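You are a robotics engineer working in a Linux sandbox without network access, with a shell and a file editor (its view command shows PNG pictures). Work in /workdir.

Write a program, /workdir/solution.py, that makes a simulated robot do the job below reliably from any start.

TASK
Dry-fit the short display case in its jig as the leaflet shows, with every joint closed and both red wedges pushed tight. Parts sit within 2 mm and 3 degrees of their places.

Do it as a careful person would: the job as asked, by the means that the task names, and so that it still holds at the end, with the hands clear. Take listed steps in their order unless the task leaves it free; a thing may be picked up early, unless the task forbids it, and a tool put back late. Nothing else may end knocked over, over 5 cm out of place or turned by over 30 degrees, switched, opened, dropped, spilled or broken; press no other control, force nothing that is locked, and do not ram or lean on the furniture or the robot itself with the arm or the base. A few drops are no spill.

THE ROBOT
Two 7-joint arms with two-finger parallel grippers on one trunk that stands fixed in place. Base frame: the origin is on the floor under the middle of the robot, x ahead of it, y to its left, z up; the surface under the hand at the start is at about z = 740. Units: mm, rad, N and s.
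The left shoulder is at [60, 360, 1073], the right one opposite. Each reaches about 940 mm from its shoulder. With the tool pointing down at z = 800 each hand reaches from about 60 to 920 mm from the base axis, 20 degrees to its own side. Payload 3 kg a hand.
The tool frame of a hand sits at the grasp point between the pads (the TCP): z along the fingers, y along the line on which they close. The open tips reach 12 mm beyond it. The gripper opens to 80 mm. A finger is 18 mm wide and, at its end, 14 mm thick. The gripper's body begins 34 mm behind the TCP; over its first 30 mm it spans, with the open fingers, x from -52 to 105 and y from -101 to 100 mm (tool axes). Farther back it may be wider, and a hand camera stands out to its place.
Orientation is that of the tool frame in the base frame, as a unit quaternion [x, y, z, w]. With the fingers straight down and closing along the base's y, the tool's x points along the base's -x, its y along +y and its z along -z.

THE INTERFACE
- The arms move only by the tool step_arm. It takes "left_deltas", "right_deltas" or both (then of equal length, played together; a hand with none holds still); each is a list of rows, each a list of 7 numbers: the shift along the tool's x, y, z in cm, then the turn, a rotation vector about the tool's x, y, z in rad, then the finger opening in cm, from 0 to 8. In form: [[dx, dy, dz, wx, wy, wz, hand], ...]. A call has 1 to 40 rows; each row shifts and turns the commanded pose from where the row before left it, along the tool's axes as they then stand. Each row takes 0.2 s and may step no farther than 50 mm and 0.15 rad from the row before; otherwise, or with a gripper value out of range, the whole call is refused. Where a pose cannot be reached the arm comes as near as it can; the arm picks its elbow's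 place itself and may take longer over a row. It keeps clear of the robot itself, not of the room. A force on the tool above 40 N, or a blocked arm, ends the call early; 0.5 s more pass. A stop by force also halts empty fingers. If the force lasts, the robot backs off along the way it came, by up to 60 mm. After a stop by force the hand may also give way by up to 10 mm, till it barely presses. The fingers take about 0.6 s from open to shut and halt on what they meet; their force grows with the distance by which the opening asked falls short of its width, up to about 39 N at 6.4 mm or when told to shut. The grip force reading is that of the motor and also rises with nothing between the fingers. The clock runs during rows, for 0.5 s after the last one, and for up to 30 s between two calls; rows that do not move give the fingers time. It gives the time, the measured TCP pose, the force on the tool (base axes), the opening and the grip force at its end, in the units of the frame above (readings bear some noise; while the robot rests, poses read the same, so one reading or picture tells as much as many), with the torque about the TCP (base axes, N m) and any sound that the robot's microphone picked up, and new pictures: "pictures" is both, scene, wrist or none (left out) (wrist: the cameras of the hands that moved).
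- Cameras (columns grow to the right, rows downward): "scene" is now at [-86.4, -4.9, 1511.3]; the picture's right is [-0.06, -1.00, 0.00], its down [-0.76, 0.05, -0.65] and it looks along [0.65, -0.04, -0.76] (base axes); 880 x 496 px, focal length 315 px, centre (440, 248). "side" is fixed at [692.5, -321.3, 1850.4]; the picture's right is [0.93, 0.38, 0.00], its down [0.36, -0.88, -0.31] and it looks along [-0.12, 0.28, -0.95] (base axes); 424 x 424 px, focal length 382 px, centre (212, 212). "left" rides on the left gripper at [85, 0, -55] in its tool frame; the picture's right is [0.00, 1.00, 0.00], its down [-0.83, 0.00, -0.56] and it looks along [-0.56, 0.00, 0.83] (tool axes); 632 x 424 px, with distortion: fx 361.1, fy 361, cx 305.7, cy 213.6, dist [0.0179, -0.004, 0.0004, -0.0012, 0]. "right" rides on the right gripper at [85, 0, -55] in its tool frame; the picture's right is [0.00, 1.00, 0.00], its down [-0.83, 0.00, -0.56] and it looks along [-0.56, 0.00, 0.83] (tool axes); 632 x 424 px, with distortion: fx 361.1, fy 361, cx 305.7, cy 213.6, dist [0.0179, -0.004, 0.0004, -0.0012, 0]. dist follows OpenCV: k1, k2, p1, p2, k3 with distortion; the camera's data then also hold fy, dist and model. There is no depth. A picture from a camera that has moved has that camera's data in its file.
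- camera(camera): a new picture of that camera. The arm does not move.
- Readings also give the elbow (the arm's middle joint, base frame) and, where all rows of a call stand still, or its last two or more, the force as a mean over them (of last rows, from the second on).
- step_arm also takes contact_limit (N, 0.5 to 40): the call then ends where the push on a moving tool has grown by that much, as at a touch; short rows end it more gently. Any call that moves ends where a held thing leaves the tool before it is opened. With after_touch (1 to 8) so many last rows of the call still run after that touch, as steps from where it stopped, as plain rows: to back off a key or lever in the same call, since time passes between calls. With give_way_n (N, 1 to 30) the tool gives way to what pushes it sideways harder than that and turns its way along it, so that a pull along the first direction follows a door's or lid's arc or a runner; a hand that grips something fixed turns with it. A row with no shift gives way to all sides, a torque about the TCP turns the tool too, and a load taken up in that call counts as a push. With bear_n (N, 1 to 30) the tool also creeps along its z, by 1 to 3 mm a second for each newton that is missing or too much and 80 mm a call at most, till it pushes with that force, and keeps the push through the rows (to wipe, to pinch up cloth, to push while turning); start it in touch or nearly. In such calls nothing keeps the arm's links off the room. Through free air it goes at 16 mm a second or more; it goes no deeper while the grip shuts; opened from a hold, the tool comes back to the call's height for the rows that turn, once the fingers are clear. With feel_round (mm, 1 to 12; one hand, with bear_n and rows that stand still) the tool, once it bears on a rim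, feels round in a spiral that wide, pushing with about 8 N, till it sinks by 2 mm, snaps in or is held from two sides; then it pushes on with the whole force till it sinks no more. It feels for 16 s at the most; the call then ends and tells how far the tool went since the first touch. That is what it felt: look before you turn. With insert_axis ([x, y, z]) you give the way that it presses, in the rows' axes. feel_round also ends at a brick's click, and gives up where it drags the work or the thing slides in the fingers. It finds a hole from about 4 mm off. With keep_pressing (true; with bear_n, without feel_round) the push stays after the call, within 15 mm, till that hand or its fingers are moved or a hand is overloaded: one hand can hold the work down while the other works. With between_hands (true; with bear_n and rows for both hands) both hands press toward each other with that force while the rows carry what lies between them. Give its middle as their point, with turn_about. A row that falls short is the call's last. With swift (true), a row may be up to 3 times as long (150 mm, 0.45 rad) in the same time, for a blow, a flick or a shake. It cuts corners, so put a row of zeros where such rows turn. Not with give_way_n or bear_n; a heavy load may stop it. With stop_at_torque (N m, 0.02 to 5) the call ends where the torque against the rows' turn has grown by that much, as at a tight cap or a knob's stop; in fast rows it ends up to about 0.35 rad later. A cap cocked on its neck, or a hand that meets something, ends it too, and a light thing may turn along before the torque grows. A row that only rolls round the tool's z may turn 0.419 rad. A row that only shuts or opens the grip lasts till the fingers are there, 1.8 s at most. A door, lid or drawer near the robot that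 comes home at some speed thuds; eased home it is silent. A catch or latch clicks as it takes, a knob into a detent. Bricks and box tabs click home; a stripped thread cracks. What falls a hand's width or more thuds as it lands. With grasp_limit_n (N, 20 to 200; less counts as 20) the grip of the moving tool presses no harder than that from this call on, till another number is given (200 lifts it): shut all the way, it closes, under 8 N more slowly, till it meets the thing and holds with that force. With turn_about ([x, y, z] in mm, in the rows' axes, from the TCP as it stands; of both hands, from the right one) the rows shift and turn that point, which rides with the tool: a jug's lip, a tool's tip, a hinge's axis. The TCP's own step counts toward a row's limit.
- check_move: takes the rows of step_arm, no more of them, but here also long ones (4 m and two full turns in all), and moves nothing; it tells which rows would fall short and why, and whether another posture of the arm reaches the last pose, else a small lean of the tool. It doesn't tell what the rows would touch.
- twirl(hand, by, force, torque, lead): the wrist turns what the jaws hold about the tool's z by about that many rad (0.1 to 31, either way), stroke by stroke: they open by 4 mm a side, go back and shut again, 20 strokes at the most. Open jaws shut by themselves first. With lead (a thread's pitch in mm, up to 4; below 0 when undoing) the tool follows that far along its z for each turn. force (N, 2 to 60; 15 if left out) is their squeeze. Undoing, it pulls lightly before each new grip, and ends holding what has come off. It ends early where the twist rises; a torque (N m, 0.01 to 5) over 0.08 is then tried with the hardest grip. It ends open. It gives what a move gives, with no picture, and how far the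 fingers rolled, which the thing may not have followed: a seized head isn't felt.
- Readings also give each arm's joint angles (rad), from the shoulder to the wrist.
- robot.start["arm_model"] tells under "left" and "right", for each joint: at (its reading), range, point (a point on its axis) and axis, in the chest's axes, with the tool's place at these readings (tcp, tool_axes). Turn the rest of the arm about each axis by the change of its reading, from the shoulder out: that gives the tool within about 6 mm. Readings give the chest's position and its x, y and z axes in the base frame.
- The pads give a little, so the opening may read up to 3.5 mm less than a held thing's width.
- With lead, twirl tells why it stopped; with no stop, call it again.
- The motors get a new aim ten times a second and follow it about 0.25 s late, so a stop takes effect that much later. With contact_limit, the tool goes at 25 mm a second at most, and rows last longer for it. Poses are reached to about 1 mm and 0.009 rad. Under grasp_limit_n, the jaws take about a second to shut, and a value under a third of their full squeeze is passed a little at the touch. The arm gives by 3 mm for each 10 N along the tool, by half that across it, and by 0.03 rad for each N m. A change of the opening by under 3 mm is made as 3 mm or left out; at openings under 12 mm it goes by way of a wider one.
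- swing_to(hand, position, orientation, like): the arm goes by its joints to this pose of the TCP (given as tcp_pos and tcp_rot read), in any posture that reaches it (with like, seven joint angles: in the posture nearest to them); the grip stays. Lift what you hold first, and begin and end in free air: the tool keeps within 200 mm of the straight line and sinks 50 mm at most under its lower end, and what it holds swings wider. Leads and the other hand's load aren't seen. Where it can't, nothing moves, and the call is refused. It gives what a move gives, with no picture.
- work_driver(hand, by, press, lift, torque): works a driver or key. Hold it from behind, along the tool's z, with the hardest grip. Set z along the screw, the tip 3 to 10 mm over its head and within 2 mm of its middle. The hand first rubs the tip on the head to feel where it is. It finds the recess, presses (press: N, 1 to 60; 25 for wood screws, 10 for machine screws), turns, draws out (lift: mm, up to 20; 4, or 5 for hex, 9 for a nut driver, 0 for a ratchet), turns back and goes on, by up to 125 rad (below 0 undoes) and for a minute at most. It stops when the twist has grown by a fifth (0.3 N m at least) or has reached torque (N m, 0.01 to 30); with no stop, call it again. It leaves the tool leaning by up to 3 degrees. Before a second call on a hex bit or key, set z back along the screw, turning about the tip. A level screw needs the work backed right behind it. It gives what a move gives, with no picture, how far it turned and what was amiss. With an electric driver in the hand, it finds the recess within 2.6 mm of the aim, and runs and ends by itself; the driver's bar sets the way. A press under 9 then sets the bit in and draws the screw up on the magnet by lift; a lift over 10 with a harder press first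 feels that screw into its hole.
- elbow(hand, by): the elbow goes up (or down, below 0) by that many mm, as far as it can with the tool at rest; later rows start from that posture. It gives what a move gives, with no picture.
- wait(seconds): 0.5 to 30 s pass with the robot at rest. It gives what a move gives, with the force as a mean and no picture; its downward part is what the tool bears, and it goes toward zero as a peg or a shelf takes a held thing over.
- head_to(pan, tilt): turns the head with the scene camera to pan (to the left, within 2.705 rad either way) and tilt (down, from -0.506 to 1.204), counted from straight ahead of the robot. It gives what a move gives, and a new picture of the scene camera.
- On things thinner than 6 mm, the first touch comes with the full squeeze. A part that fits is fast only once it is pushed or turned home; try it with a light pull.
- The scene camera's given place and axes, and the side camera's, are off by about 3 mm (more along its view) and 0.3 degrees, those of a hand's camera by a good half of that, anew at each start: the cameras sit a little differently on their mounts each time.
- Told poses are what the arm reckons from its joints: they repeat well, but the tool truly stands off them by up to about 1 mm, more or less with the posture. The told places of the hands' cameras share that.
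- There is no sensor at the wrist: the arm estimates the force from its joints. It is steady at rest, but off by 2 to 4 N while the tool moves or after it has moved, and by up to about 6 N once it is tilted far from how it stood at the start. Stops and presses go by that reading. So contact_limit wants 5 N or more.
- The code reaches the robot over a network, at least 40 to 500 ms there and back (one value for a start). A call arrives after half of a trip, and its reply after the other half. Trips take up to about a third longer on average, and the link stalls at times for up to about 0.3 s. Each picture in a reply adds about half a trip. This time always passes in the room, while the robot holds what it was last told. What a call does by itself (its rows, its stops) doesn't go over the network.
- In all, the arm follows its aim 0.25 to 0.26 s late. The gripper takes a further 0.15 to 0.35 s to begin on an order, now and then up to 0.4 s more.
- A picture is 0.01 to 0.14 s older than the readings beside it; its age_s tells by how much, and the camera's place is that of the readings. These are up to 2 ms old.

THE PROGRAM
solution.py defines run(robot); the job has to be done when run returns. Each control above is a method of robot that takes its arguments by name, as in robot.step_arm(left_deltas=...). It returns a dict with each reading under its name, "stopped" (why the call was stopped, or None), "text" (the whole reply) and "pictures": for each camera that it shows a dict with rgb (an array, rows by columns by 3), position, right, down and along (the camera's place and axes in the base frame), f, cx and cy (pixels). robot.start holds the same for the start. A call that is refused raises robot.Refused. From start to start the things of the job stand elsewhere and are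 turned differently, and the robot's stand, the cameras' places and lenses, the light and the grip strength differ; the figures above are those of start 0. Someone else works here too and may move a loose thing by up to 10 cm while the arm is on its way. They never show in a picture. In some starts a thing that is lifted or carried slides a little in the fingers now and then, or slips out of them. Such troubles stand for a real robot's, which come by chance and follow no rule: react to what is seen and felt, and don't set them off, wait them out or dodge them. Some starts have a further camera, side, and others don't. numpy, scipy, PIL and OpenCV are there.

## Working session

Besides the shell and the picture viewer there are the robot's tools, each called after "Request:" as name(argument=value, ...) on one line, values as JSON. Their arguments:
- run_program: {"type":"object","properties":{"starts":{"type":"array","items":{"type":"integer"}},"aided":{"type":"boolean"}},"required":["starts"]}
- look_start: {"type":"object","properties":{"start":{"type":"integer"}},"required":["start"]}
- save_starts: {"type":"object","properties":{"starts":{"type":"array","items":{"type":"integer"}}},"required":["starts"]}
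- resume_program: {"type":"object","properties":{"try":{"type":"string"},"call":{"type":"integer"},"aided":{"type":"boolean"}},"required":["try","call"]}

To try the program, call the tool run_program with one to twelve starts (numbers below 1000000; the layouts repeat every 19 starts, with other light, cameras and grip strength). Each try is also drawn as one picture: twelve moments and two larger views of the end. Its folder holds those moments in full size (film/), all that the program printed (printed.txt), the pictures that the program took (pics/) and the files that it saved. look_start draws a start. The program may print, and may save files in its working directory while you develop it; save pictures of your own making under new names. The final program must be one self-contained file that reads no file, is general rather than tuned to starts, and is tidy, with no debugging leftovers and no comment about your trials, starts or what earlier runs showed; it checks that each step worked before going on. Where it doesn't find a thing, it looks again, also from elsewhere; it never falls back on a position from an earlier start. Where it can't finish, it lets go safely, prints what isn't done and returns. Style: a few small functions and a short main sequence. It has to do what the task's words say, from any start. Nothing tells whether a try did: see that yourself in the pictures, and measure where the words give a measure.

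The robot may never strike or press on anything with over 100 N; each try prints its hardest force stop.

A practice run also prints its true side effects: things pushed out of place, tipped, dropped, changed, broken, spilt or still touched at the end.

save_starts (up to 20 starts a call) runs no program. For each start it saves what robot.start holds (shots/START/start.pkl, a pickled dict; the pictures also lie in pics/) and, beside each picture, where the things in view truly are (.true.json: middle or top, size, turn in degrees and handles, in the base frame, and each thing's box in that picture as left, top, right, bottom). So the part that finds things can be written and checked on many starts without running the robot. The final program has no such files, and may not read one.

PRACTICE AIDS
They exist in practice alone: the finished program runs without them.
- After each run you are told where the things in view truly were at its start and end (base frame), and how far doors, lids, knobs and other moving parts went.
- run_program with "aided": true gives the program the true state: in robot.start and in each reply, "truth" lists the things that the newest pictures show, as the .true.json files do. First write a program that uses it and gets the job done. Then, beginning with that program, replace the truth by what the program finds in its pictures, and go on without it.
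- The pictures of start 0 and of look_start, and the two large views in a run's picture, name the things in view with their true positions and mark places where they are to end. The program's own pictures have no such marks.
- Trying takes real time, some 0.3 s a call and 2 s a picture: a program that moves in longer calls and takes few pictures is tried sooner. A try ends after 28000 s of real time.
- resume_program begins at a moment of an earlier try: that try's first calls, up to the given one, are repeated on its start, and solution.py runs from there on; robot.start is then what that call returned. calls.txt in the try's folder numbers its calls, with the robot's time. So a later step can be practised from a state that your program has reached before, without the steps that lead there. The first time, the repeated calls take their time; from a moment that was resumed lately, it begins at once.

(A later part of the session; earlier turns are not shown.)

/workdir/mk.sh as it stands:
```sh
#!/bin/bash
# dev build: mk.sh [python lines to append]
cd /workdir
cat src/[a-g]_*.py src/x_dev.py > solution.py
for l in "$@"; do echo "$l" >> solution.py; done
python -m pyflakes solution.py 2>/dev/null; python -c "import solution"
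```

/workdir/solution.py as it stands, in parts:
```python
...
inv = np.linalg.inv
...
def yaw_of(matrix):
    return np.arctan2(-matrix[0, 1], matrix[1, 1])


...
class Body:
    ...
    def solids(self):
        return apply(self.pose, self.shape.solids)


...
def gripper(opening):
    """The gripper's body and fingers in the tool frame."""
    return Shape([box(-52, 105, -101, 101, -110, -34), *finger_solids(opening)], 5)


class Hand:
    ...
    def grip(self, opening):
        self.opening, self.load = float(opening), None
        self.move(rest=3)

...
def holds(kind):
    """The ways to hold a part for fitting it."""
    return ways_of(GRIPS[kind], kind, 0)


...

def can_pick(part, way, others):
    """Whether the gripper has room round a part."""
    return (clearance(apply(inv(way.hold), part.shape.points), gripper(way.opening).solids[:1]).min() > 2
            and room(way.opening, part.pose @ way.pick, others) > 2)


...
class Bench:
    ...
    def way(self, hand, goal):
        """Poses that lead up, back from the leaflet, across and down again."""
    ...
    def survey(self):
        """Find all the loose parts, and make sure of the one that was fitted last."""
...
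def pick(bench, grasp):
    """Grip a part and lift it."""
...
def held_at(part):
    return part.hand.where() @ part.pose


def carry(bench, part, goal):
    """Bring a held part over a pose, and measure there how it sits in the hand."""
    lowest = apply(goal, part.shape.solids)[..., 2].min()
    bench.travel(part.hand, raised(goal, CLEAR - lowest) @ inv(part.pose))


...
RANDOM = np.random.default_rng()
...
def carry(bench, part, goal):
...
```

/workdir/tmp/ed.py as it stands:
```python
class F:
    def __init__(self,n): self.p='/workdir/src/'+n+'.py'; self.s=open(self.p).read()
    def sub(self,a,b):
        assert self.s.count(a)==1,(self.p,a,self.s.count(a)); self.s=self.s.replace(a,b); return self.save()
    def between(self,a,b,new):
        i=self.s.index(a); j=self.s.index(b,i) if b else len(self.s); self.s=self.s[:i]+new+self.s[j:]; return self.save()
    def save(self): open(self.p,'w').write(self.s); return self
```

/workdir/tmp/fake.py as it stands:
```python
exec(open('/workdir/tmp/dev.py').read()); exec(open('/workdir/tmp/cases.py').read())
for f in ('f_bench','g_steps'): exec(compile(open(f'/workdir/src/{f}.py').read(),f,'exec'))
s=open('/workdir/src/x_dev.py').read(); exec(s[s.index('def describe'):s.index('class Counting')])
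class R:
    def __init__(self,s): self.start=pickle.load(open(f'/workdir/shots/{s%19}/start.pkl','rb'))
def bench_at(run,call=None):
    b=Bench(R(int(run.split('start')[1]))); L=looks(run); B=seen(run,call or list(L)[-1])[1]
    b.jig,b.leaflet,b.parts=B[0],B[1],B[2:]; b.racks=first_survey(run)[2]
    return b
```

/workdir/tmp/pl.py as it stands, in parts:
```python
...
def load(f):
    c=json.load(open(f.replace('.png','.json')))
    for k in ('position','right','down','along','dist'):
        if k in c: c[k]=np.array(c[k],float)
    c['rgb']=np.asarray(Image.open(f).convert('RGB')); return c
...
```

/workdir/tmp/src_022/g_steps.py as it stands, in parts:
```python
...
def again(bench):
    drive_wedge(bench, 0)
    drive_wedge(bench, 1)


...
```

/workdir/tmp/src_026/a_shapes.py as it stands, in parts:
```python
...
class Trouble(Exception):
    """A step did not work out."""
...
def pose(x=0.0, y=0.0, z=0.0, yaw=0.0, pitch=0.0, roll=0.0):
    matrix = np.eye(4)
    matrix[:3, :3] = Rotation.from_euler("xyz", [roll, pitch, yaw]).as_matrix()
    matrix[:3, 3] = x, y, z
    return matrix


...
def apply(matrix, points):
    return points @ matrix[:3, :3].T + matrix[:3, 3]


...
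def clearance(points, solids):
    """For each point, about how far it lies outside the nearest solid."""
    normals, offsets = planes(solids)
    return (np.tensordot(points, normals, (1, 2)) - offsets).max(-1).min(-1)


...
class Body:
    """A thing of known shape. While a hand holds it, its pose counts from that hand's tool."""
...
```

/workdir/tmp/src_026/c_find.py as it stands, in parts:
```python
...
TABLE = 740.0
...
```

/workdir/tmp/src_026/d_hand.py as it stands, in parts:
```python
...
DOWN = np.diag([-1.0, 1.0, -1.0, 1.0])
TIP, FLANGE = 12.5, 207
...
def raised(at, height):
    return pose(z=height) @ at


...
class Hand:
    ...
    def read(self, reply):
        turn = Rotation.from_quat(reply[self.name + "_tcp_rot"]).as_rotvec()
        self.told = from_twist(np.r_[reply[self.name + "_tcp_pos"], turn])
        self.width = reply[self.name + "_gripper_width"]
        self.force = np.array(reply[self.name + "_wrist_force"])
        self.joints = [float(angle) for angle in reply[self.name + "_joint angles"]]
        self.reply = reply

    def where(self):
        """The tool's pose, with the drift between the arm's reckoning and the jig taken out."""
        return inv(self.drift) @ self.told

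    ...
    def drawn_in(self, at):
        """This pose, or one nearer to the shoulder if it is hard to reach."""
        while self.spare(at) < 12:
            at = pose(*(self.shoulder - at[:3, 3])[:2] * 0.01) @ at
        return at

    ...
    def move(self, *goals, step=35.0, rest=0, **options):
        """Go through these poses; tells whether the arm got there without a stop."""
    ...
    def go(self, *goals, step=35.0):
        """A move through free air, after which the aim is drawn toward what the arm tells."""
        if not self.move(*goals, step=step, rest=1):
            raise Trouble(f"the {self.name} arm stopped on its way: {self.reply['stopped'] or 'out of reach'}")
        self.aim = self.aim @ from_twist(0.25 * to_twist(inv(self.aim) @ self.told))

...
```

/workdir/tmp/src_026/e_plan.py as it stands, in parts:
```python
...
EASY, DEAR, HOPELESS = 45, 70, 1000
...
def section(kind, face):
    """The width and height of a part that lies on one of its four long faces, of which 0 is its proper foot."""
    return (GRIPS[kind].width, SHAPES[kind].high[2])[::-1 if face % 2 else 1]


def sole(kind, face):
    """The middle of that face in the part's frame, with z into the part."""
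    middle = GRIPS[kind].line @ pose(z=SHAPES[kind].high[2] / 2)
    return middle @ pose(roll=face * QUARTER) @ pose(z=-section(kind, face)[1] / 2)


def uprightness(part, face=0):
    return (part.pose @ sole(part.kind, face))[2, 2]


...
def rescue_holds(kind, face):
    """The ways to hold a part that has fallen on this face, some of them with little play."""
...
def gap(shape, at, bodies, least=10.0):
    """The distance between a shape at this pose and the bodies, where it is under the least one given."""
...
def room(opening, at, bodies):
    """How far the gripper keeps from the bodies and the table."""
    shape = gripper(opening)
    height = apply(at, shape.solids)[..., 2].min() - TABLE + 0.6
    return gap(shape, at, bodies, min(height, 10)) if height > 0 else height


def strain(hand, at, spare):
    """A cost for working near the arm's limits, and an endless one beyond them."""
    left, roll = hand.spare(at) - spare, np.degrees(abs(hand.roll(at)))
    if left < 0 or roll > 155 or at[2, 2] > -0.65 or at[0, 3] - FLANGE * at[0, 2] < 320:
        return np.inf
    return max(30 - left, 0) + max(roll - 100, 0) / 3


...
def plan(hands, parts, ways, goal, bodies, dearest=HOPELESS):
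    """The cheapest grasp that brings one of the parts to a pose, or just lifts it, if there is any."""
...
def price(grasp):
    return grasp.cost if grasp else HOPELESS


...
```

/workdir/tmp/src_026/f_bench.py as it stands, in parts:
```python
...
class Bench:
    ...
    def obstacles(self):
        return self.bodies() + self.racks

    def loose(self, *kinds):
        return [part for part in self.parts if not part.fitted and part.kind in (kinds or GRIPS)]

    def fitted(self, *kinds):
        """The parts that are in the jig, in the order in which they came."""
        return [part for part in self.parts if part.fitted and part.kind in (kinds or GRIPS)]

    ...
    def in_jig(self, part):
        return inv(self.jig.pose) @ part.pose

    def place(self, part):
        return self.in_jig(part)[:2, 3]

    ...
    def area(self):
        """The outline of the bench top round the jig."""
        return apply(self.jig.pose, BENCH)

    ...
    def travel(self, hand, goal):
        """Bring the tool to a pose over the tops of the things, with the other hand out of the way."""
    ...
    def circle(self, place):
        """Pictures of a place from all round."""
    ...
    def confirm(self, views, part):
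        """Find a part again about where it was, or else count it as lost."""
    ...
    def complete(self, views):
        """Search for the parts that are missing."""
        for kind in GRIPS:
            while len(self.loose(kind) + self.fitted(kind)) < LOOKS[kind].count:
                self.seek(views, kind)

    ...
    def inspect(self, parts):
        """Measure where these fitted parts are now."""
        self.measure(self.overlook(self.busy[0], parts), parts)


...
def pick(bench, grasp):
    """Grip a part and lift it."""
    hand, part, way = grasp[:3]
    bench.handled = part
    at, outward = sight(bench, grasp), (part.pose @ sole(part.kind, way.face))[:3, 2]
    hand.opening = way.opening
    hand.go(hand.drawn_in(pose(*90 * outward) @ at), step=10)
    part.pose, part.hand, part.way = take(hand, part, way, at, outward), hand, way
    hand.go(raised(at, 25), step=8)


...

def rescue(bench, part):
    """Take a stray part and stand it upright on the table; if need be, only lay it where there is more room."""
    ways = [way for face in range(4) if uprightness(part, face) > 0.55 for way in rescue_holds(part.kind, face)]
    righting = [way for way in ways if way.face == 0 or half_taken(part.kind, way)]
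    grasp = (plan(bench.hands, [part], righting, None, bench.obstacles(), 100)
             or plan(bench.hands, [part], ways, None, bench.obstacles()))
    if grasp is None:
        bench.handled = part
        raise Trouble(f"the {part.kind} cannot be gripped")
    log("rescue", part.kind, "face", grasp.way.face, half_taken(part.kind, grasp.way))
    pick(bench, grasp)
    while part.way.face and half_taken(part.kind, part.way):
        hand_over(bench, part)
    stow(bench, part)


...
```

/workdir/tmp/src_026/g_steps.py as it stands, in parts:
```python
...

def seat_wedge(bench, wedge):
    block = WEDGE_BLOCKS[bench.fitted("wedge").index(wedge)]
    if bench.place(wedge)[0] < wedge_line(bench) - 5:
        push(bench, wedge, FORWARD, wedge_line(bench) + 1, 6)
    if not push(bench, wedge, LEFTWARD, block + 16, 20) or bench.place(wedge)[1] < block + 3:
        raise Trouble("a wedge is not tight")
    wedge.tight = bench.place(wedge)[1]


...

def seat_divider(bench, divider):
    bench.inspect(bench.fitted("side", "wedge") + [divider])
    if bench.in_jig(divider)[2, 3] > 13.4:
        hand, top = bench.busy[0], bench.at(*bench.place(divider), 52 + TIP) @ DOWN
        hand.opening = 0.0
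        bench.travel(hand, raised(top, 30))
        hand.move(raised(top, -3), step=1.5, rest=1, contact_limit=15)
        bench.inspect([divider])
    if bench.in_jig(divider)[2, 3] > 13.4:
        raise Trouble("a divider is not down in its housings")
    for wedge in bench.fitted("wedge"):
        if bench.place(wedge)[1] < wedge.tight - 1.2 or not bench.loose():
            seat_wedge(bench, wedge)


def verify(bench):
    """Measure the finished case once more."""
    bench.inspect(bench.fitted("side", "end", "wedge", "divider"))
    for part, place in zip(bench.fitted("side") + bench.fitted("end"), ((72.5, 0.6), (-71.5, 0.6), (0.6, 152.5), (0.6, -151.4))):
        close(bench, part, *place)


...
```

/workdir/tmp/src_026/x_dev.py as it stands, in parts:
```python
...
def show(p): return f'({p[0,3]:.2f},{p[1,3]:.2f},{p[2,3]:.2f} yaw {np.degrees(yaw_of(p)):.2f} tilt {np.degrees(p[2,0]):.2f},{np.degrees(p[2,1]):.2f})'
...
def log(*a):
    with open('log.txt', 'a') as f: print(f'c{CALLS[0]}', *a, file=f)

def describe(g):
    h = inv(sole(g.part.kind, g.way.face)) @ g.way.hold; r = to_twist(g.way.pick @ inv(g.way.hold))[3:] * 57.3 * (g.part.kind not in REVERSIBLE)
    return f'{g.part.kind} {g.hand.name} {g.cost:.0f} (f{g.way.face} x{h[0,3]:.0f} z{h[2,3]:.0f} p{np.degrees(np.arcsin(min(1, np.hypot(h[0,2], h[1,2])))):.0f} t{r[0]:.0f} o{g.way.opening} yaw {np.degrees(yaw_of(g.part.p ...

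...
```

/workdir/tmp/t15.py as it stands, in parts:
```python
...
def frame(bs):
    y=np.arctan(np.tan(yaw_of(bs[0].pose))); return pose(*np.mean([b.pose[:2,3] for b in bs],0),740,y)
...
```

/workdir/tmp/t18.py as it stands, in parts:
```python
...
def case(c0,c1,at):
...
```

```bash
cd /workdir; for s in 50 54 55; do echo "--- $s"; grep -A12 "TROUBLE a part slipped" runs/026_start$s/log.txt | grep "TROUBLE\|fallen\|rescue\|still\|offered\|put aside\|sight\|==" | cut -c1-170 | head -24; done; grep -h "measured divider" runs/026_*/log.txt | awk -F'[(, ]+' '{print $6}' | sort -n | awk '{a[NR]=$1} END{print NR,a[1],a[int(NR*.05)],a[int(NR*.5)],a[int(NR*.9)],a[int(NR*.97)],a[NR]}'
```

```text
--- 50
c169 TROUBLE a part slipped out of the left hand [('board', '(723.57,431.22,814.82 yaw -2.64 tilt -0.14,0.23)', 0.0)]
c195   still there? board False (723.57,431.22,814.82 yaw -2.64 tilt -0.14,0.23) 0.37 20.8
c208   fallen board (729.64,480.73,755.56 yaw -0.60 tilt -0.03,-0.17) 0.91
c212 == 4 the boards t = 496.4
c212 == 5 the boards t = 496.4
c214 sight board left 30 (f0 x-64 z14 p0 t0 o58 yaw -1) (729.67,480.63,755.58 yaw -0.64 tilt -0.03,-0.17) 0.98 moved [0.03 -0.10 0.02 -0.00 -0.00 -0.04]
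c243 TROUBLE a part slipped out of the left hand [('board', '(596.48,292.30,815.41 yaw -1.38 tilt -0.41,0.45)', 31.2)]
c270   still there? board False (596.48,292.30,815.41 yaw -1.38 tilt -0.41,0.45) 0.43 3.9
c286   fallen board (591.88,346.21,739.97 yaw 179.43 tilt 0.02,-0.00) 0.98
c290 == 5 the boards t = 696.1
c290 == 6 the boards t = 696.1
c292 sight board left 31 (f0 x-64 z14 p0 t0 o58 yaw -3) (743.61,562.84,755.72 yaw -2.77 tilt -0.06,-0.02) 0.99 moved [0.52 0.25 -0.30 -0.00 0.04 -0.08]
--- 54
c298 TROUBLE a part slipped out of the right hand [('wedge', '(649.61,-202.36,816.18 yaw 167.10 tilt -0.36,-0.22)', 0.0)]
c325   still there? wedge False (649.61,-202.36,816.18 yaw 167.10 tilt -0.36,-0.22) 0.08 13.2
c337   fallen wedge (628.22,-225.96,754.40 yaw -148.48 tilt 7.48,56.80) 0.97
c341 == 9 the near side t = 745.3
c596 TROUBLE a part slipped out of the right hand [('divider', '(524.10,-15.62,816.00 yaw -2.75 tilt -0.32,-0.23)', 0.0)]
c624   still there? divider False (524.10,-15.62,816.00 yaw -2.75 tilt -0.32,-0.23) 0.25 7.7
c636   fallen divider (510.59,-79.11,740.05 yaw 175.29 tilt 0.05,0.22) 0.97
c640 == 17 the dividers t = 1486.3
c644 == 18 the dividers t = 1491.0
--- 55
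c67 TROUBLE a part slipped out of the right hand [('end', '(612.74,73.47,816.43 yaw 40.35 tilt -0.10,0.16)', 0.0)]
c94   still there? end False (612.74,73.47,816.43 yaw 40.35 tilt -0.10,0.16) 0.17 10.0
c107   fallen end (613.96,45.93,758.16 yaw 53.81 tilt 0.03,-0.13) 0.9
c111 == 0 the far side t = 295.3
c115 == 1 the left end t = 300.3
c118 sight end right 1 (f0 x0 z43 p0 t0 o26 yaw 54) (614.18,46.35,758.07 yaw 53.78 tilt 0.03,-0.13) 0.93 moved [0.46 0.07 -0.09 -0.00 0.00 -0.03]
169 11.26 11.71 12.06 13.45 13.99 15.70
```

```bash
cd /workdir; python - <<'E'
import json
d=json.load(open('shots/0/pics/000_scene.true.json'))
print(d.keys())
for t in d['things'][:8]: print(t)
print([t['name'] for t in d['things']])
for k in d:
    if k!='things': print(k,d[k])
E
ls runs/026_start45 runs/026_start45/film; awk '/== 17 /,0' runs/026_start45/log.txt | grep "measured\|push\|==" | cut -c1-120 | tail -32
```

```text
dict_keys(['time_s', 'things'])
{'name': 'grooved cherry side', 'centre': [683.0, 10.0, 766.0], 'size': [320.0, 16.0, 52.0], 'yaw': -90.0, 'tilt': 0, 'foot_top_z': [740.0, 792.0], 'box': [374, 213, 470, 231]}
{'name': 'grooved cherry side', 'centre': [730.0, 99.0, 766.0], 'size': [320.0, 16.0, 52.0], 'yaw': 91.0, 'tilt': 0, 'foot_top_z': [740.0, 792.0], 'box': [348, 205, 443, 223]}
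{'name': 'cherry end piece', 'centre': [494.0, 235.0, 766.0], 'size': [16.0, 160.0, 52.0], 'yaw': 88.0, 'tilt': 0, 'foot_top_z': [740.0, 792.0], 'box': [338, 245, 356, 299]}
{'name': 'red wedge', 'centre': [684.0, -254.0, 752.0], 'size': [80.0, 42.0, 24.0], 'yaw': 79.0, 'tilt': 0, 'foot_top_z': [740.0, 764.0], 'box': [487, 214, 512, 229]}
{'name': 'cherry end piece', 'centre': [521.0, -242.0, 766.0], 'size': [16.0, 160.0, 52.0], 'yaw': -95.0, 'tilt': 0, 'foot_top_z': [740.0, 792.0], 'box': [500, 231, 514, 282]}
{'name': 'red wedge', 'centre': [743.0, -370.0, 752.0], 'size': [80.0, 42.0, 24.0], 'yaw': 157.0, 'tilt': 0, 'foot_top_z': [740.0, 764.0], 'box': [520, 199, 537, 220]}
{'name': 'walnut back board', 'centre': [552.0, 496.0, 759.0], 'size': [48.0, 139.0, 6.0], 'yaw': -98.0, 'tilt': 0, 'foot_top_z': [756.0, 761.0], 'box': [246, 244, 281, 281]}
{'name': 'walnut back board', 'centre': [541.0, 419.0, 759.0], 'size': [48.0, 139.0, 6.0], 'yaw': -98.0, 'tilt': 0, 'foot_top_z': [756.0, 761.0], 'box': [272, 245, 305, 282]}
['grooved cherry side', 'grooved cherry side', 'cherry end piece', 'red wedge', 'cherry end piece', 'red wedge', 'walnut back board', 'walnut back board', 'walnut back board', 'walnut back board', 'walnut back board', 'walnut back board', 'short maple divider', 'short maple divider', 'short maple divider', 'short maple divider']
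time_s 0.0
runs/026_start45:
calls.txt
film
film.png
log.txt
looks.pkl
pics
printed.txt
solution.py

runs/026_start45/film:
00_0s.png
01_38s.png
02_122s.png
03_155s.png
04_223s.png
05_308s.png
06_425s.png
07_583s.png
08_815s.png
09_960s.png
10_1125s.png
11_1283s.png
c478   measured wedge (-100.52,114.58,-0.72 yaw -90.03 tilt 0.19,0.44) 0.97
c478   measured wedge (-100.31,-83.97,0.41 yaw -90.03 tilt 0.22,0.34) 1.0
c478   measured divider (1.02,-71.10,13.54 yaw 0.02 tilt -0.06,-0.19) 0.96
c484   measured divider (-4.85,-71.54,12.64 yaw 0.09 tilt -0.11,-0.18) 0.96
c486   measured wedge (-100.26,-84.21,0.40 yaw -89.74 tilt 0.34,0.41) 0.91
c489   push wedge 1 True -84.21 -> -81.36 of -74 [  1.  -17.2  -3.5] left
c491   measured wedge (-100.04,-82.85,0.54 yaw -89.65 tilt 0.51,0.51) 0.91
c491 == 18 the dividers t = 1166.8
c514   measured side (72.80,0.78,-0.51 yaw -89.93 tilt -0.26,0.24) 0.78
c514   measured side (-71.32,0.70,0.51 yaw 90.01 tilt 0.18,-0.01) 0.9
c514   measured wedge (-100.63,114.38,-0.68 yaw -90.00 tilt 0.22,0.43) 0.98
c514   measured wedge (-100.27,-83.56,0.62 yaw -90.08 tilt 0.55,0.52) 1.0
c514   measured divider (0.91,-106.92,11.94 yaw 0.23 tilt 0.43,0.04) 0.98
c516   measured wedge (-100.12,114.20,-0.20 yaw -90.18 tilt 0.24,0.54) 0.96
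c519   push wedge 1 False 114.2 -> 117.26 of 126 [ 0.4 -2.7  0.2] right
c521   measured wedge (-100.07,115.65,-0.15 yaw -89.93 tilt 0.23,0.57) 0.97
c523   measured wedge (-100.03,-83.83,0.69 yaw -89.74 tilt 0.72,0.64) 0.94
c526   push wedge 1 True -83.83 -> -80.4 of -74 [ -1.8 -16.2   2.3] right
c528   measured wedge (-100.01,-82.74,0.64 yaw -89.96 tilt 0.78,0.75) 0.93
c532   measured side (72.83,0.71,-0.48 yaw -89.93 tilt -0.25,0.23) 0.77
c532   measured end (0.73,152.71,-0.09 yaw -0.08 tilt 0.02,0.02) 0.86
c532   measured end (0.73,-151.28,-0.40 yaw -179.92 tilt 0.04,-0.09) 0.92
c532   measured side (-71.22,0.69,0.60 yaw 90.00 tilt 0.21,-0.04) 0.88
c532   measured wedge (-100.34,115.60,-0.23 yaw -89.94 tilt 0.21,0.57) 0.97
c532   measured wedge (-99.95,-82.54,0.52 yaw -89.97 tilt 0.69,0.76) 1.0
c532   measured divider (-5.12,107.94,13.67 yaw 0.08 tilt -0.08,-0.11) 0.97
c532   measured divider (6.17,72.58,12.02 yaw 0.03 tilt -0.09,-0.14) 0.98
c532   measured divider (-4.91,36.56,11.71 yaw 0.03 tilt -0.44,0.22) 0.97
c532   measured divider (-4.36,0.42,12.05 yaw -0.04 tilt -0.13,0.04) 0.98
c532   measured divider (0.80,-35.75,11.69 yaw -0.05 tilt 0.05,-0.25) 0.99
c532   measured divider (-4.91,-71.45,12.45 yaw -0.12 tilt -0.08,0.03) 0.95
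c532   measured divider (-5.14,-106.94,11.99 yaw 0.19 tilt 0.32,0.10) 0.99
```

View /workdir/runs/026_start45/film.png

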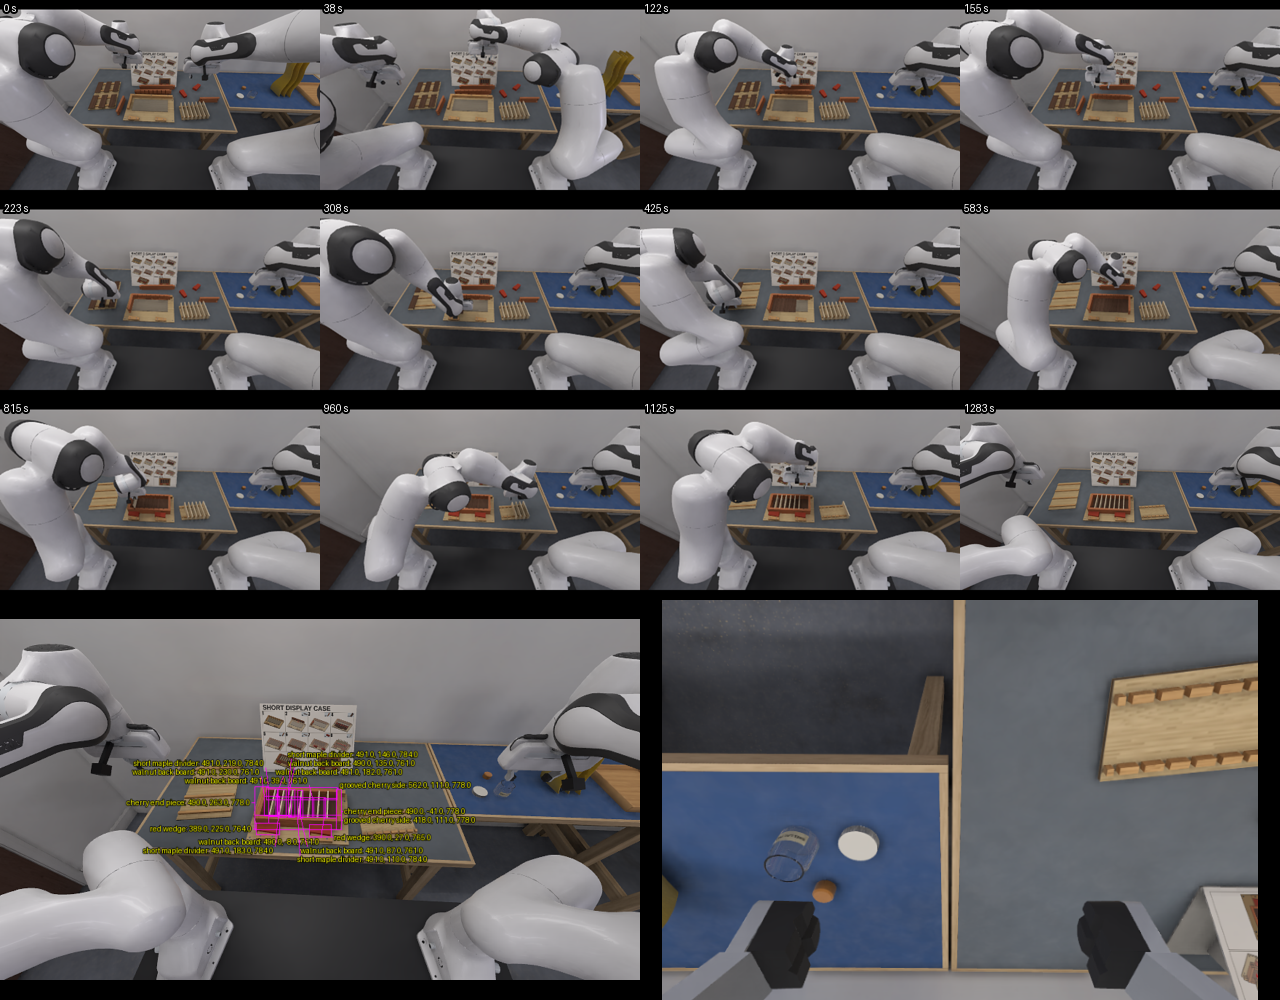

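View /workdir/start0/pics/000_scene.png

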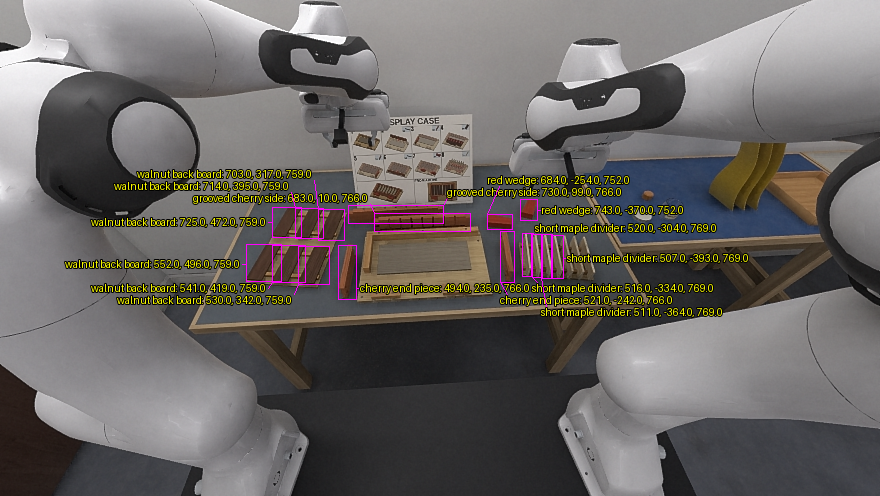

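```bash
cd /workdir; ls start0 start0/pics; for s in 44 45 46 47 48 49 51 52 53 54 55; do echo "$s: $(grep 'measured wedge' runs/026_start$s/log.txt | awk -F'[(, ]+' '$5<-70 && $5>-100{printf "%.1f/%.1f ", $5,$6}')"; done; for s in 44 45 46 47 48 ; do echo "$s: $(grep 'measured wedge' runs/026_start$s/log.txt | awk -F'[(, ]+' '$5>100{printf "%.1f/%.1f ", $5,$6}')"; done
```

```text
start0:
pics

start0/pics:
000_left.json
000_left.png
000_right.json
000_right.png
000_scene.json
000_scene.png
000_side.json
000_side.png
44: -83.8/-0.9 -84.3/-1.1 -84.8/-1.1 -84.8/-1.1 -84.9/-1.0 -85.0/-0.8 -85.2/-0.5 -83.7/-0.3 -84.0/-0.3 -84.4/-0.3 -84.8/-0.4 -84.8/-0.0 -83.5/0.1 -83.4/0.0 
45: -83.7/-0.6 -84.0/-0.7 -84.5/-0.7 -84.7/-0.5 -84.9/-0.4 -85.0/-0.1 -82.7/-0.1 -83.4/0.2 -84.0/0.4 -84.2/0.4 -82.8/0.5 -83.6/0.6 -83.8/0.7 -82.7/0.6 -82.5/0.5 
46: -83.6/-0.6 -84.4/-0.7 -84.7/-0.6 -84.8/-0.5 -85.0/-0.3 -85.1/-0.0 -83.7/0.1 -84.1/-0.1 -84.6/-0.2 -85.0/-0.2 -85.0/0.0 -83.5/0.2 -83.4/0.1 
47: -83.1/-0.4 -83.7/-0.6 -84.2/-0.7 -84.5/-0.5 -84.7/-0.2 -83.5/0.0 -83.8/-0.1 -84.4/-0.3 -84.7/-0.2 -84.8/-0.1 -85.1/0.1 -83.2/0.2 -83.2/0.1 
48: -83.8/-0.6 -84.3/-0.7 -84.5/-0.7 -84.7/-0.7 -84.9/-0.9 -85.0/-1.0 -85.1/-1.2 -84.8/-0.8 -83.4/-0.5 -83.8/-0.5 -84.3/-0.6 -84.5/-0.6 -84.5/-0.1 -82.6/0.2 -82.9/-0.2 
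49: -83.7/-0.9 -84.4/-1.0 -84.7/-0.9 -84.8/-0.7 -85.1/-0.6 -85.3/-0.4 -83.7/-0.4 -84.0/-0.4 -84.3/-0.3 -84.7/-0.3 -84.8/-0.1 -83.2/-0.1 -83.3/-0.1 
51: -83.9/-0.7 -84.5/-0.9 -84.7/-0.8 -84.8/-0.7 -85.1/-0.5 -85.2/-0.3 -85.2/-0.2 -85.2/0.2 -83.8/0.1 -84.1/0.1 -84.7/0.1 -84.6/0.3 -83.5/0.3 -83.7/0.3 
52: -83.7/-0.4 -84.2/-0.6 -84.5/-0.5 -84.8/-0.3 -85.0/-0.3 -85.0/-0.1 -83.6/0.0 -84.0/-0.1 -84.5/-0.1 -85.0/-0.1 -84.9/0.2 -83.3/0.3 -83.3/0.2 
53: -83.0/-0.5 -83.5/-0.7 -84.0/-0.6 -84.3/-0.9 -84.0/-0.9 -82.9/-0.9 -83.5/-0.8 -84.1/-0.8 -84.4/-0.7 -84.1/-0.8 -82.9/-0.7 -83.6/-0.7 -83.5/-0.6 -82.9/-0.5 -83.3/-0.7 
54: -83.7/-0.7 -84.5/-0.8 -85.0/-0.9 -84.8/-0.7 -83.0/-0.8 -84.0/-0.4 -84.5/-0.1 -84.6/-0.1 -82.8/-0.1 -83.9/0.2 -84.4/0.2 -84.3/0.3 -83.0/0.2 -83.0/0.0 -84.0/-0.1 -84.0/0.0 -82.7/0.1 -82.7/0.3 
55: -83.4/-0.9 -84.3/-0.9 -84.8/-1.0 -84.3/-0.6 -83.2/-0.5 -84.0/-0.5 -84.6/-0.4 -84.5/-0.2 -83.3/0.0 -84.2/-0.1 -84.6/-0.1 -84.6/-0.0 -83.5/-0.1 -84.1/-0.1 -84.1/0.1 -83.0/-0.0 -83.2/-0.1 
44: 115.5/-1.1 115.1/-1.1 115.0/-1.1 115.0/-1.0 114.8/-1.0 114.7/-1.0 114.6/-1.0 114.5/-1.0 114.3/-1.0 114.0/-0.4 115.1/-0.2 115.2/-0.5 
45: 115.7/-0.9 115.3/-0.7 115.1/-0.6 115.0/-0.6 114.8/-0.6 114.7/-0.7 114.6/-0.7 114.4/-0.7 114.2/-0.2 115.7/-0.1 115.6/-0.2 
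46: 115.4/-0.3 114.8/-0.2 114.7/-0.1 114.6/-0.2 114.5/-0.3 114.3/-0.4 114.2/-0.4 114.0/-0.2 115.2/-0.1 115.1/-0.2 114.9/-0.1 115.3/-0.1 115.3/-0.2 
47: 115.5/-0.3 115.4/-0.5 115.1/-0.6 115.0/-0.6 114.8/-0.7 114.6/-0.6 114.5/-0.7 114.4/-0.7 114.3/-0.4 115.7/-0.2 115.5/-0.3 
48: 115.6/-1.2 115.1/-1.1 114.8/-0.9 114.8/-0.8 114.7/-0.9 114.7/-1.1 114.8/-1.3 114.6/-1.2 114.4/-1.1 114.3/-1.1 114.1/-0.7 115.1/-0.4 115.0/-0.6 
```

```bash
cd /workdir; cat > tmp/e1.py <<'E'
exec(open('/workdir/tmp/ed.py').read())
g=F('g_steps')
g.sub('''def seat_wedge(bench, wedge):''','''def seat_wedge(bench, wedge, force=20):''')
g.sub('''block + 16, 20) or''','''block + 16, force) or''')
g.between('def seat_divider','def verify','''def seat_divider(bench, divider):
    """Where a divider looks high, the fingers feel for its top; a wedge that has worked loose is pushed again."""
    bench.inspect(bench.fitted("side", "wedge") + [divider])
    if bench.in_jig(divider)[2, 3] > 13.4:
        hand, top = bench.busy[0], bench.at(0, bench.place(divider)[1], 52 + TIP) @ DOWN
        hand.opening = 0.0
        bench.travel(hand, raised(top, 30))
        hand.move(raised(top, -3), step=1.5, rest=1, contact_limit=15)
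        log("  felt", round((hand.where() - top)[2, 3], 2))
        if (hand.where() - top)[2, 3] > 1.4:
            raise Trouble("a divider is not down in its housings")
    for wedge in bench.fitted("wedge"):
        if bench.place(wedge)[1] < wedge.tight - 2.5:
            seat_wedge(bench, wedge)


''')
g.sub('''    """Measure the finished case once more."""
    bench.inspect(bench.fitted("side", "end", "wedge", "divider"))
''','''    """Try the wedges once more, and measure the finished case."""
    for wedge in bench.fitted("wedge"):
        seat_wedge(bench, wedge, 11)
    bench.inspect(bench.fitted("side", "end", "wedge", "divider"))
''')
e=F('e_plan')
e.s+='''

def pressings(hands, part, others):
    """The hands and poses in which shut fingers can press on the top of a part, the easiest first."""
    face = max(range(4), key=lambda face: uprightness(part, face))
    top, options = part.pose @ sole(part.kind, face) @ pose(z=section(part.kind, face)[1]), []
    for along, turn, lean in product((0, -0.4, 0.4, -0.7, 0.7), np.radians(range(0, 360, 45)), (0, -0.3, 0.3, -0.6, 0.6)):
        at = top @ pose(along * part.shape.high[0], 0, 9 * abs(lean), turn, lean) @ DOWN @ pose(z=-TIP)
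        options += [(strain(hand, at, 8) + 40 * abs(along) + 60 * abs(lean), hand, at) for hand in hands]
    return [(hand, at) for cost, hand, at in sorted(options, key=lambda option: option[0])
            if cost < np.inf and room(0, at, others) > 3]


def shifts(part, others, area):
    """Level moves along which a part meets nothing, the shortest first; a tall one only goes lengthwise."""
    width, top = section(part.kind, max(range(4), key=lambda face: uprightness(part, face)))
    headings = np.arctan2(part.pose[1, 0], part.pose[0, 0]) + np.radians(range(0, 360, 180 if top > width else 30))
    moves = [pose(8 * np.cos(heading), 8 * np.sin(heading)) for heading in headings]
    for count in range(1, 21):
        moves = [move for move in moves for at in [pose(*count * move[:3, 3]) @ raised(part.pose, 1.5)]
                 if gap(part.shape, at, others) > -1 and clearance(np.r_[at[:2, 3], TABLE - 15][None], area[None]) < 0]
        if count in (2, 4, 7, 10, 14, 20):
            yield from (count * move[:3, 3] for move in moves)


def dragging(hands, part, ways, bodies, area):
    """A hand, its pose on a part and the shortest shift that draws that part to where one of these ways suits."""
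    others = [body for body in bodies if body is not part]
    presses = pressings(hands, part, others)
    for shift in shifts(part, others, area):
        press = next(((hand, at) for hand, at in presses if strain(hand, pose(*shift) @ at, 8) < np.inf
                      and all(room(0, pose(*share * shift) @ at, others) > 3 for share in (1, 0.75, 0.5, 0.25))), None)
        if press and plan(hands, [Body(part.kind, pose(*shift) @ part.pose)], ways, None, others, EASY):
            return *press, shift
    raise Trouble(f"the {part.kind} can be neither gripped nor drawn out")
'''
e.save()
f=F('f_bench')
f.sub('''def rescue(bench, part):''','''def drag(bench, part, ways):
    """Press on a part that cannot be gripped, draw it to where it can, and see where it has got to."""
    bench.handled = part
    hand, at, shift = dragging(bench.hands, part, ways, bench.obstacles(), bench.area())
    log("drag", part.kind, hand.name, show(part.pose), shift, show(at @ DOWN))
    hand.drift, hand.opening = np.eye(4), 0.0
    bench.travel(hand, hand.drawn_in(raised(at, 70)))
    hand.go(raised(at, 10), step=10)
    hand.move(raised(at, -3.5), pose(*shift) @ raised(at, -3.5), step=2, contact_limit=20)
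    log("  dragged", (hand.where() - at)[:3, 3], hand.force)
    part.pose = pose(*(hand.where() - at)[:2, 3]) @ part.pose
    hand.go(hand.drawn_in(raised(hand.where(), 60)), step=10)
    views = bench.circle(apply(part.pose, part.shape.middle)[:2])
    bench.confirm(views, part)
    bench.complete(views)


def rescue(bench, part):''')
f.sub('''        bench.handled = part
        raise Trouble(f"the {part.kind} cannot be gripped")
''','''        return drag(bench, part, ways)
''')
E
python tmp/e1.py; cat > tmp/t31.py <<'E'
exec(open('/workdir/tmp/fake.py').read())
def rways(part): return [way for face in range(4) if uprightness(part, face) > 0.55 for way in rescue_holds(part.kind, face)]
for run,kind in (('026_start50','board'),('024_start38','board'),('024_start41','divider'),('024_start40','wedge')):
    b=bench_at(run)
    for part in b.loose(kind):
        t=time.time(); g=plan(b.hands,[part],rways(part),None,b.obstacles()); t1=time.time()-t
        if price(g)<45: continue
        print(run,kind,show(part.pose),g and describe(g),round(t1,1))
        t=time.time()
        try:
            h,at,s=dragging(b.hands,part,rways(part),b.obstacles(),b.area()); print('   ',h.name,show(at@DOWN),s,round(time.time()-t,1))
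        except Trouble as e: print('   ',e,round(time.time()-t,1))
E
python tmp/t31.py; cat tmp/t30.py | head -20
```

```text
026_start50 board (591.88,346.21,739.97 yaw 179.43 tilt 0.02,-0.00) None 2.6
    left (591.89,346.21,757.67 yaw -90.57 tilt -0.00,-0.02) [-80.     0.79   0.  ] 13.9
024_start38 board (529.35,264.06,740.19 yaw -171.65 tilt 0.02,-0.55) None 2.8
    left (529.38,263.89,757.89 yaw -81.65 tilt -0.55,-0.02) [-110.81  -16.27    0.  ] 25.8
024_start41 divider (537.78,335.80,742.80 yaw -0.04 tilt -0.02,54.24) None 0.3
    the divider can be neither gripped nor drawn out 2.9
024_start40 wedge (916.02,-170.56,764.45 yaw 119.41 tilt -0.21,-1.13) None 0.6
    right (906.43,-170.72,780.02 yaw 168.43 tilt -32.94,-0.90) [-80.     0.82   0.  ] 2.4
exec(open('/workdir/tmp/fake.py').read())
b=bench_at('024_start40',767)
w=Body('wedge',pose(910.65,-171.91,740.34,np.radians(-52.67))); b.parts.append(w)
print(show(b.jig.pose),show(b.leaflet.pose),[(p.kind,show(p.pose)) for p in b.loose('wedge')], b.hands[1].shoulder)
print(plan(b.hands,[w],holds('wedge'),None,b.obstacles()))
oth=[x for x in b.obstacles() if x is not w]
r=[(h.spare(w.pose@y.pick).round(),round(np.degrees(h.roll(w.pose@y.pick))),round(room(y.opening,w.pose@y.pick,oth),1),round(y.cost)) for h in b.hands[1:] for y in holds('wedge')]
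print(sorted([x for x in r if x[2]>0 and abs(x[1])<155],reverse=True)[:8]); print(sorted([x for x in r if x[0]>6 and abs(x[1])<155],key=lambda x:-x[2])[:8])
```

```bash
cd /workdir; cat > tmp/e2.py <<'E'
exec(open('/workdir/tmp/ed.py').read())
e=F('e_plan')
e.between('def dragging',None,'''def dragging(hands, part, ways, bodies, area):
    """A hand, its pose on a part and a shift: the shortest to where one of these ways suits, or else to the most room."""
    others = [body for body in bodies if body is not part]
    presses, moves = pressings(hands, part, others), []
    for shift in shifts(part, others, area):
        moved = Body(part.kind, pose(*shift) @ part.pose)
        for hand, at in presses:
            if all(strain(hand, on, 8) < np.inf and room(0, on, others) > 3
                   for on in (pose(*share * shift) @ at for share in (1, 0.75, 0.5, 0.25))):
                if plan(hands, [moved], ways, None, others, EASY):
                    return hand, at, shift
                moves.append((gap(moved.shape, moved.pose, others, 40), hand, at, shift))
                break
    if not moves:
        raise Trouble(f"the {part.kind} can be neither gripped nor drawn out")
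    return max(moves, key=lambda move: move[0])[1:]
''')
E
python tmp/e2.py; python tmp/t31.py
```

```text
026_start50 board (591.88,346.21,739.97 yaw 179.43 tilt 0.02,-0.00) None 2.1
    left (591.89,346.21,757.67 yaw -90.57 tilt -0.00,-0.02) [-80.     0.79   0.  ] 11.7
024_start38 board (529.35,264.06,740.19 yaw -171.65 tilt 0.02,-0.55) None 2.7
    left (529.38,263.89,757.89 yaw -81.65 tilt -0.55,-0.02) [-110.81  -16.27    0.  ] 33.2
024_start41 divider (537.78,335.80,742.80 yaw -0.04 tilt -0.02,54.24) None 0.3
    left (537.79,321.93,763.79 yaw 0.02 tilt -0.02,-18.47) [69.28 40.01  0.  ] 2.7
024_start40 wedge (916.02,-170.56,764.45 yaw 119.41 tilt -0.21,-1.13) None 0.3
    right (906.43,-170.72,780.02 yaw 168.43 tilt -32.94,-0.90) [-80.     0.82   0.  ] 1.3
```

```bash
cd /workdir; cat > tmp/e3.py <<'E'
exec(open('/workdir/tmp/ed.py').read())
e=F('e_plan')
e.sub('''def can_pick(part, way, others):
    """Whether the gripper has room round a part."""
    return (clearance(apply(inv(way.hold), part.shape.points), gripper(way.opening).solids[:1]).min() > 2
            and room(way.opening, part.pose @ way.pick, others) > 2)
''','''def only_fingers(part, hold):
    """Whether the gripper's body keeps off a part, with the tool at this pose in the part's frame."""
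    return clearance(apply(inv(hold), part.shape.points), gripper(0).solids[:1]).min() > 2


def can_pick(part, way, others):
    """Whether the gripper has room round a part."""
    return only_fingers(part, way.hold) and room(way.opening, part.pose @ way.pick, others) > 2
''')
e.sub('''            if cost < np.inf and room(0, at, others) > 3]''','''            if cost < np.inf and only_fingers(part, inv(part.pose) @ at) and room(0, at, others) > 3]''')
E
python tmp/e3.py; cat > src/x_drag.py <<'E'

def assemble(bench):
    bench.survey()
    far = [w for w in bench.loose("wedge") if w.pose[0, 3] > 890]
    if far:
        drag(bench, far[0], rescue_holds("wedge", 0)); log("now", [show(w.pose) for w in bench.loose("wedge")])
        return
    kind = "board" if RANDOM.uniform() < 0.6 else "divider"
    grasp = plan(bench.hands, bench.loose(kind), holds(kind), None, bench.obstacles())
    pick(bench, grasp); part = grasp.part; hand = grasp.hand
    side = 1 if kind == "board" else -1
    goal = bench.at(-30, side * RANDOM.uniform(200, 235), 62, RANDOM.uniform(-.2, .2), 0, 0.5 * (kind == "divider"))
    if abs(yaw_of(goal @ inv(part.pose))) > 2: goal = goal @ pose(yaw=np.pi)
    carry(bench, part, goal)
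    hand.grip(60); part.pose, part.hand = held_at(part), None
    bench.handled = part
    bench.survey()
    part = bench.parts[-1]
    for _ in range(2):
        log("EXP", part.kind, show(part.pose))
        ways = [way for face in range(4) if uprightness(part, face) > 0.55 for way in rescue_holds(part.kind, face)]
        drag(bench, part, ways)
        part = part if part in bench.parts else bench.parts[-1]
        log("now", show(part.pose))
TRIES = 1
E
./mk.sh; cat src/x_drag.py >> solution.py; python -c "import solution"
```

```text
(no output)
```

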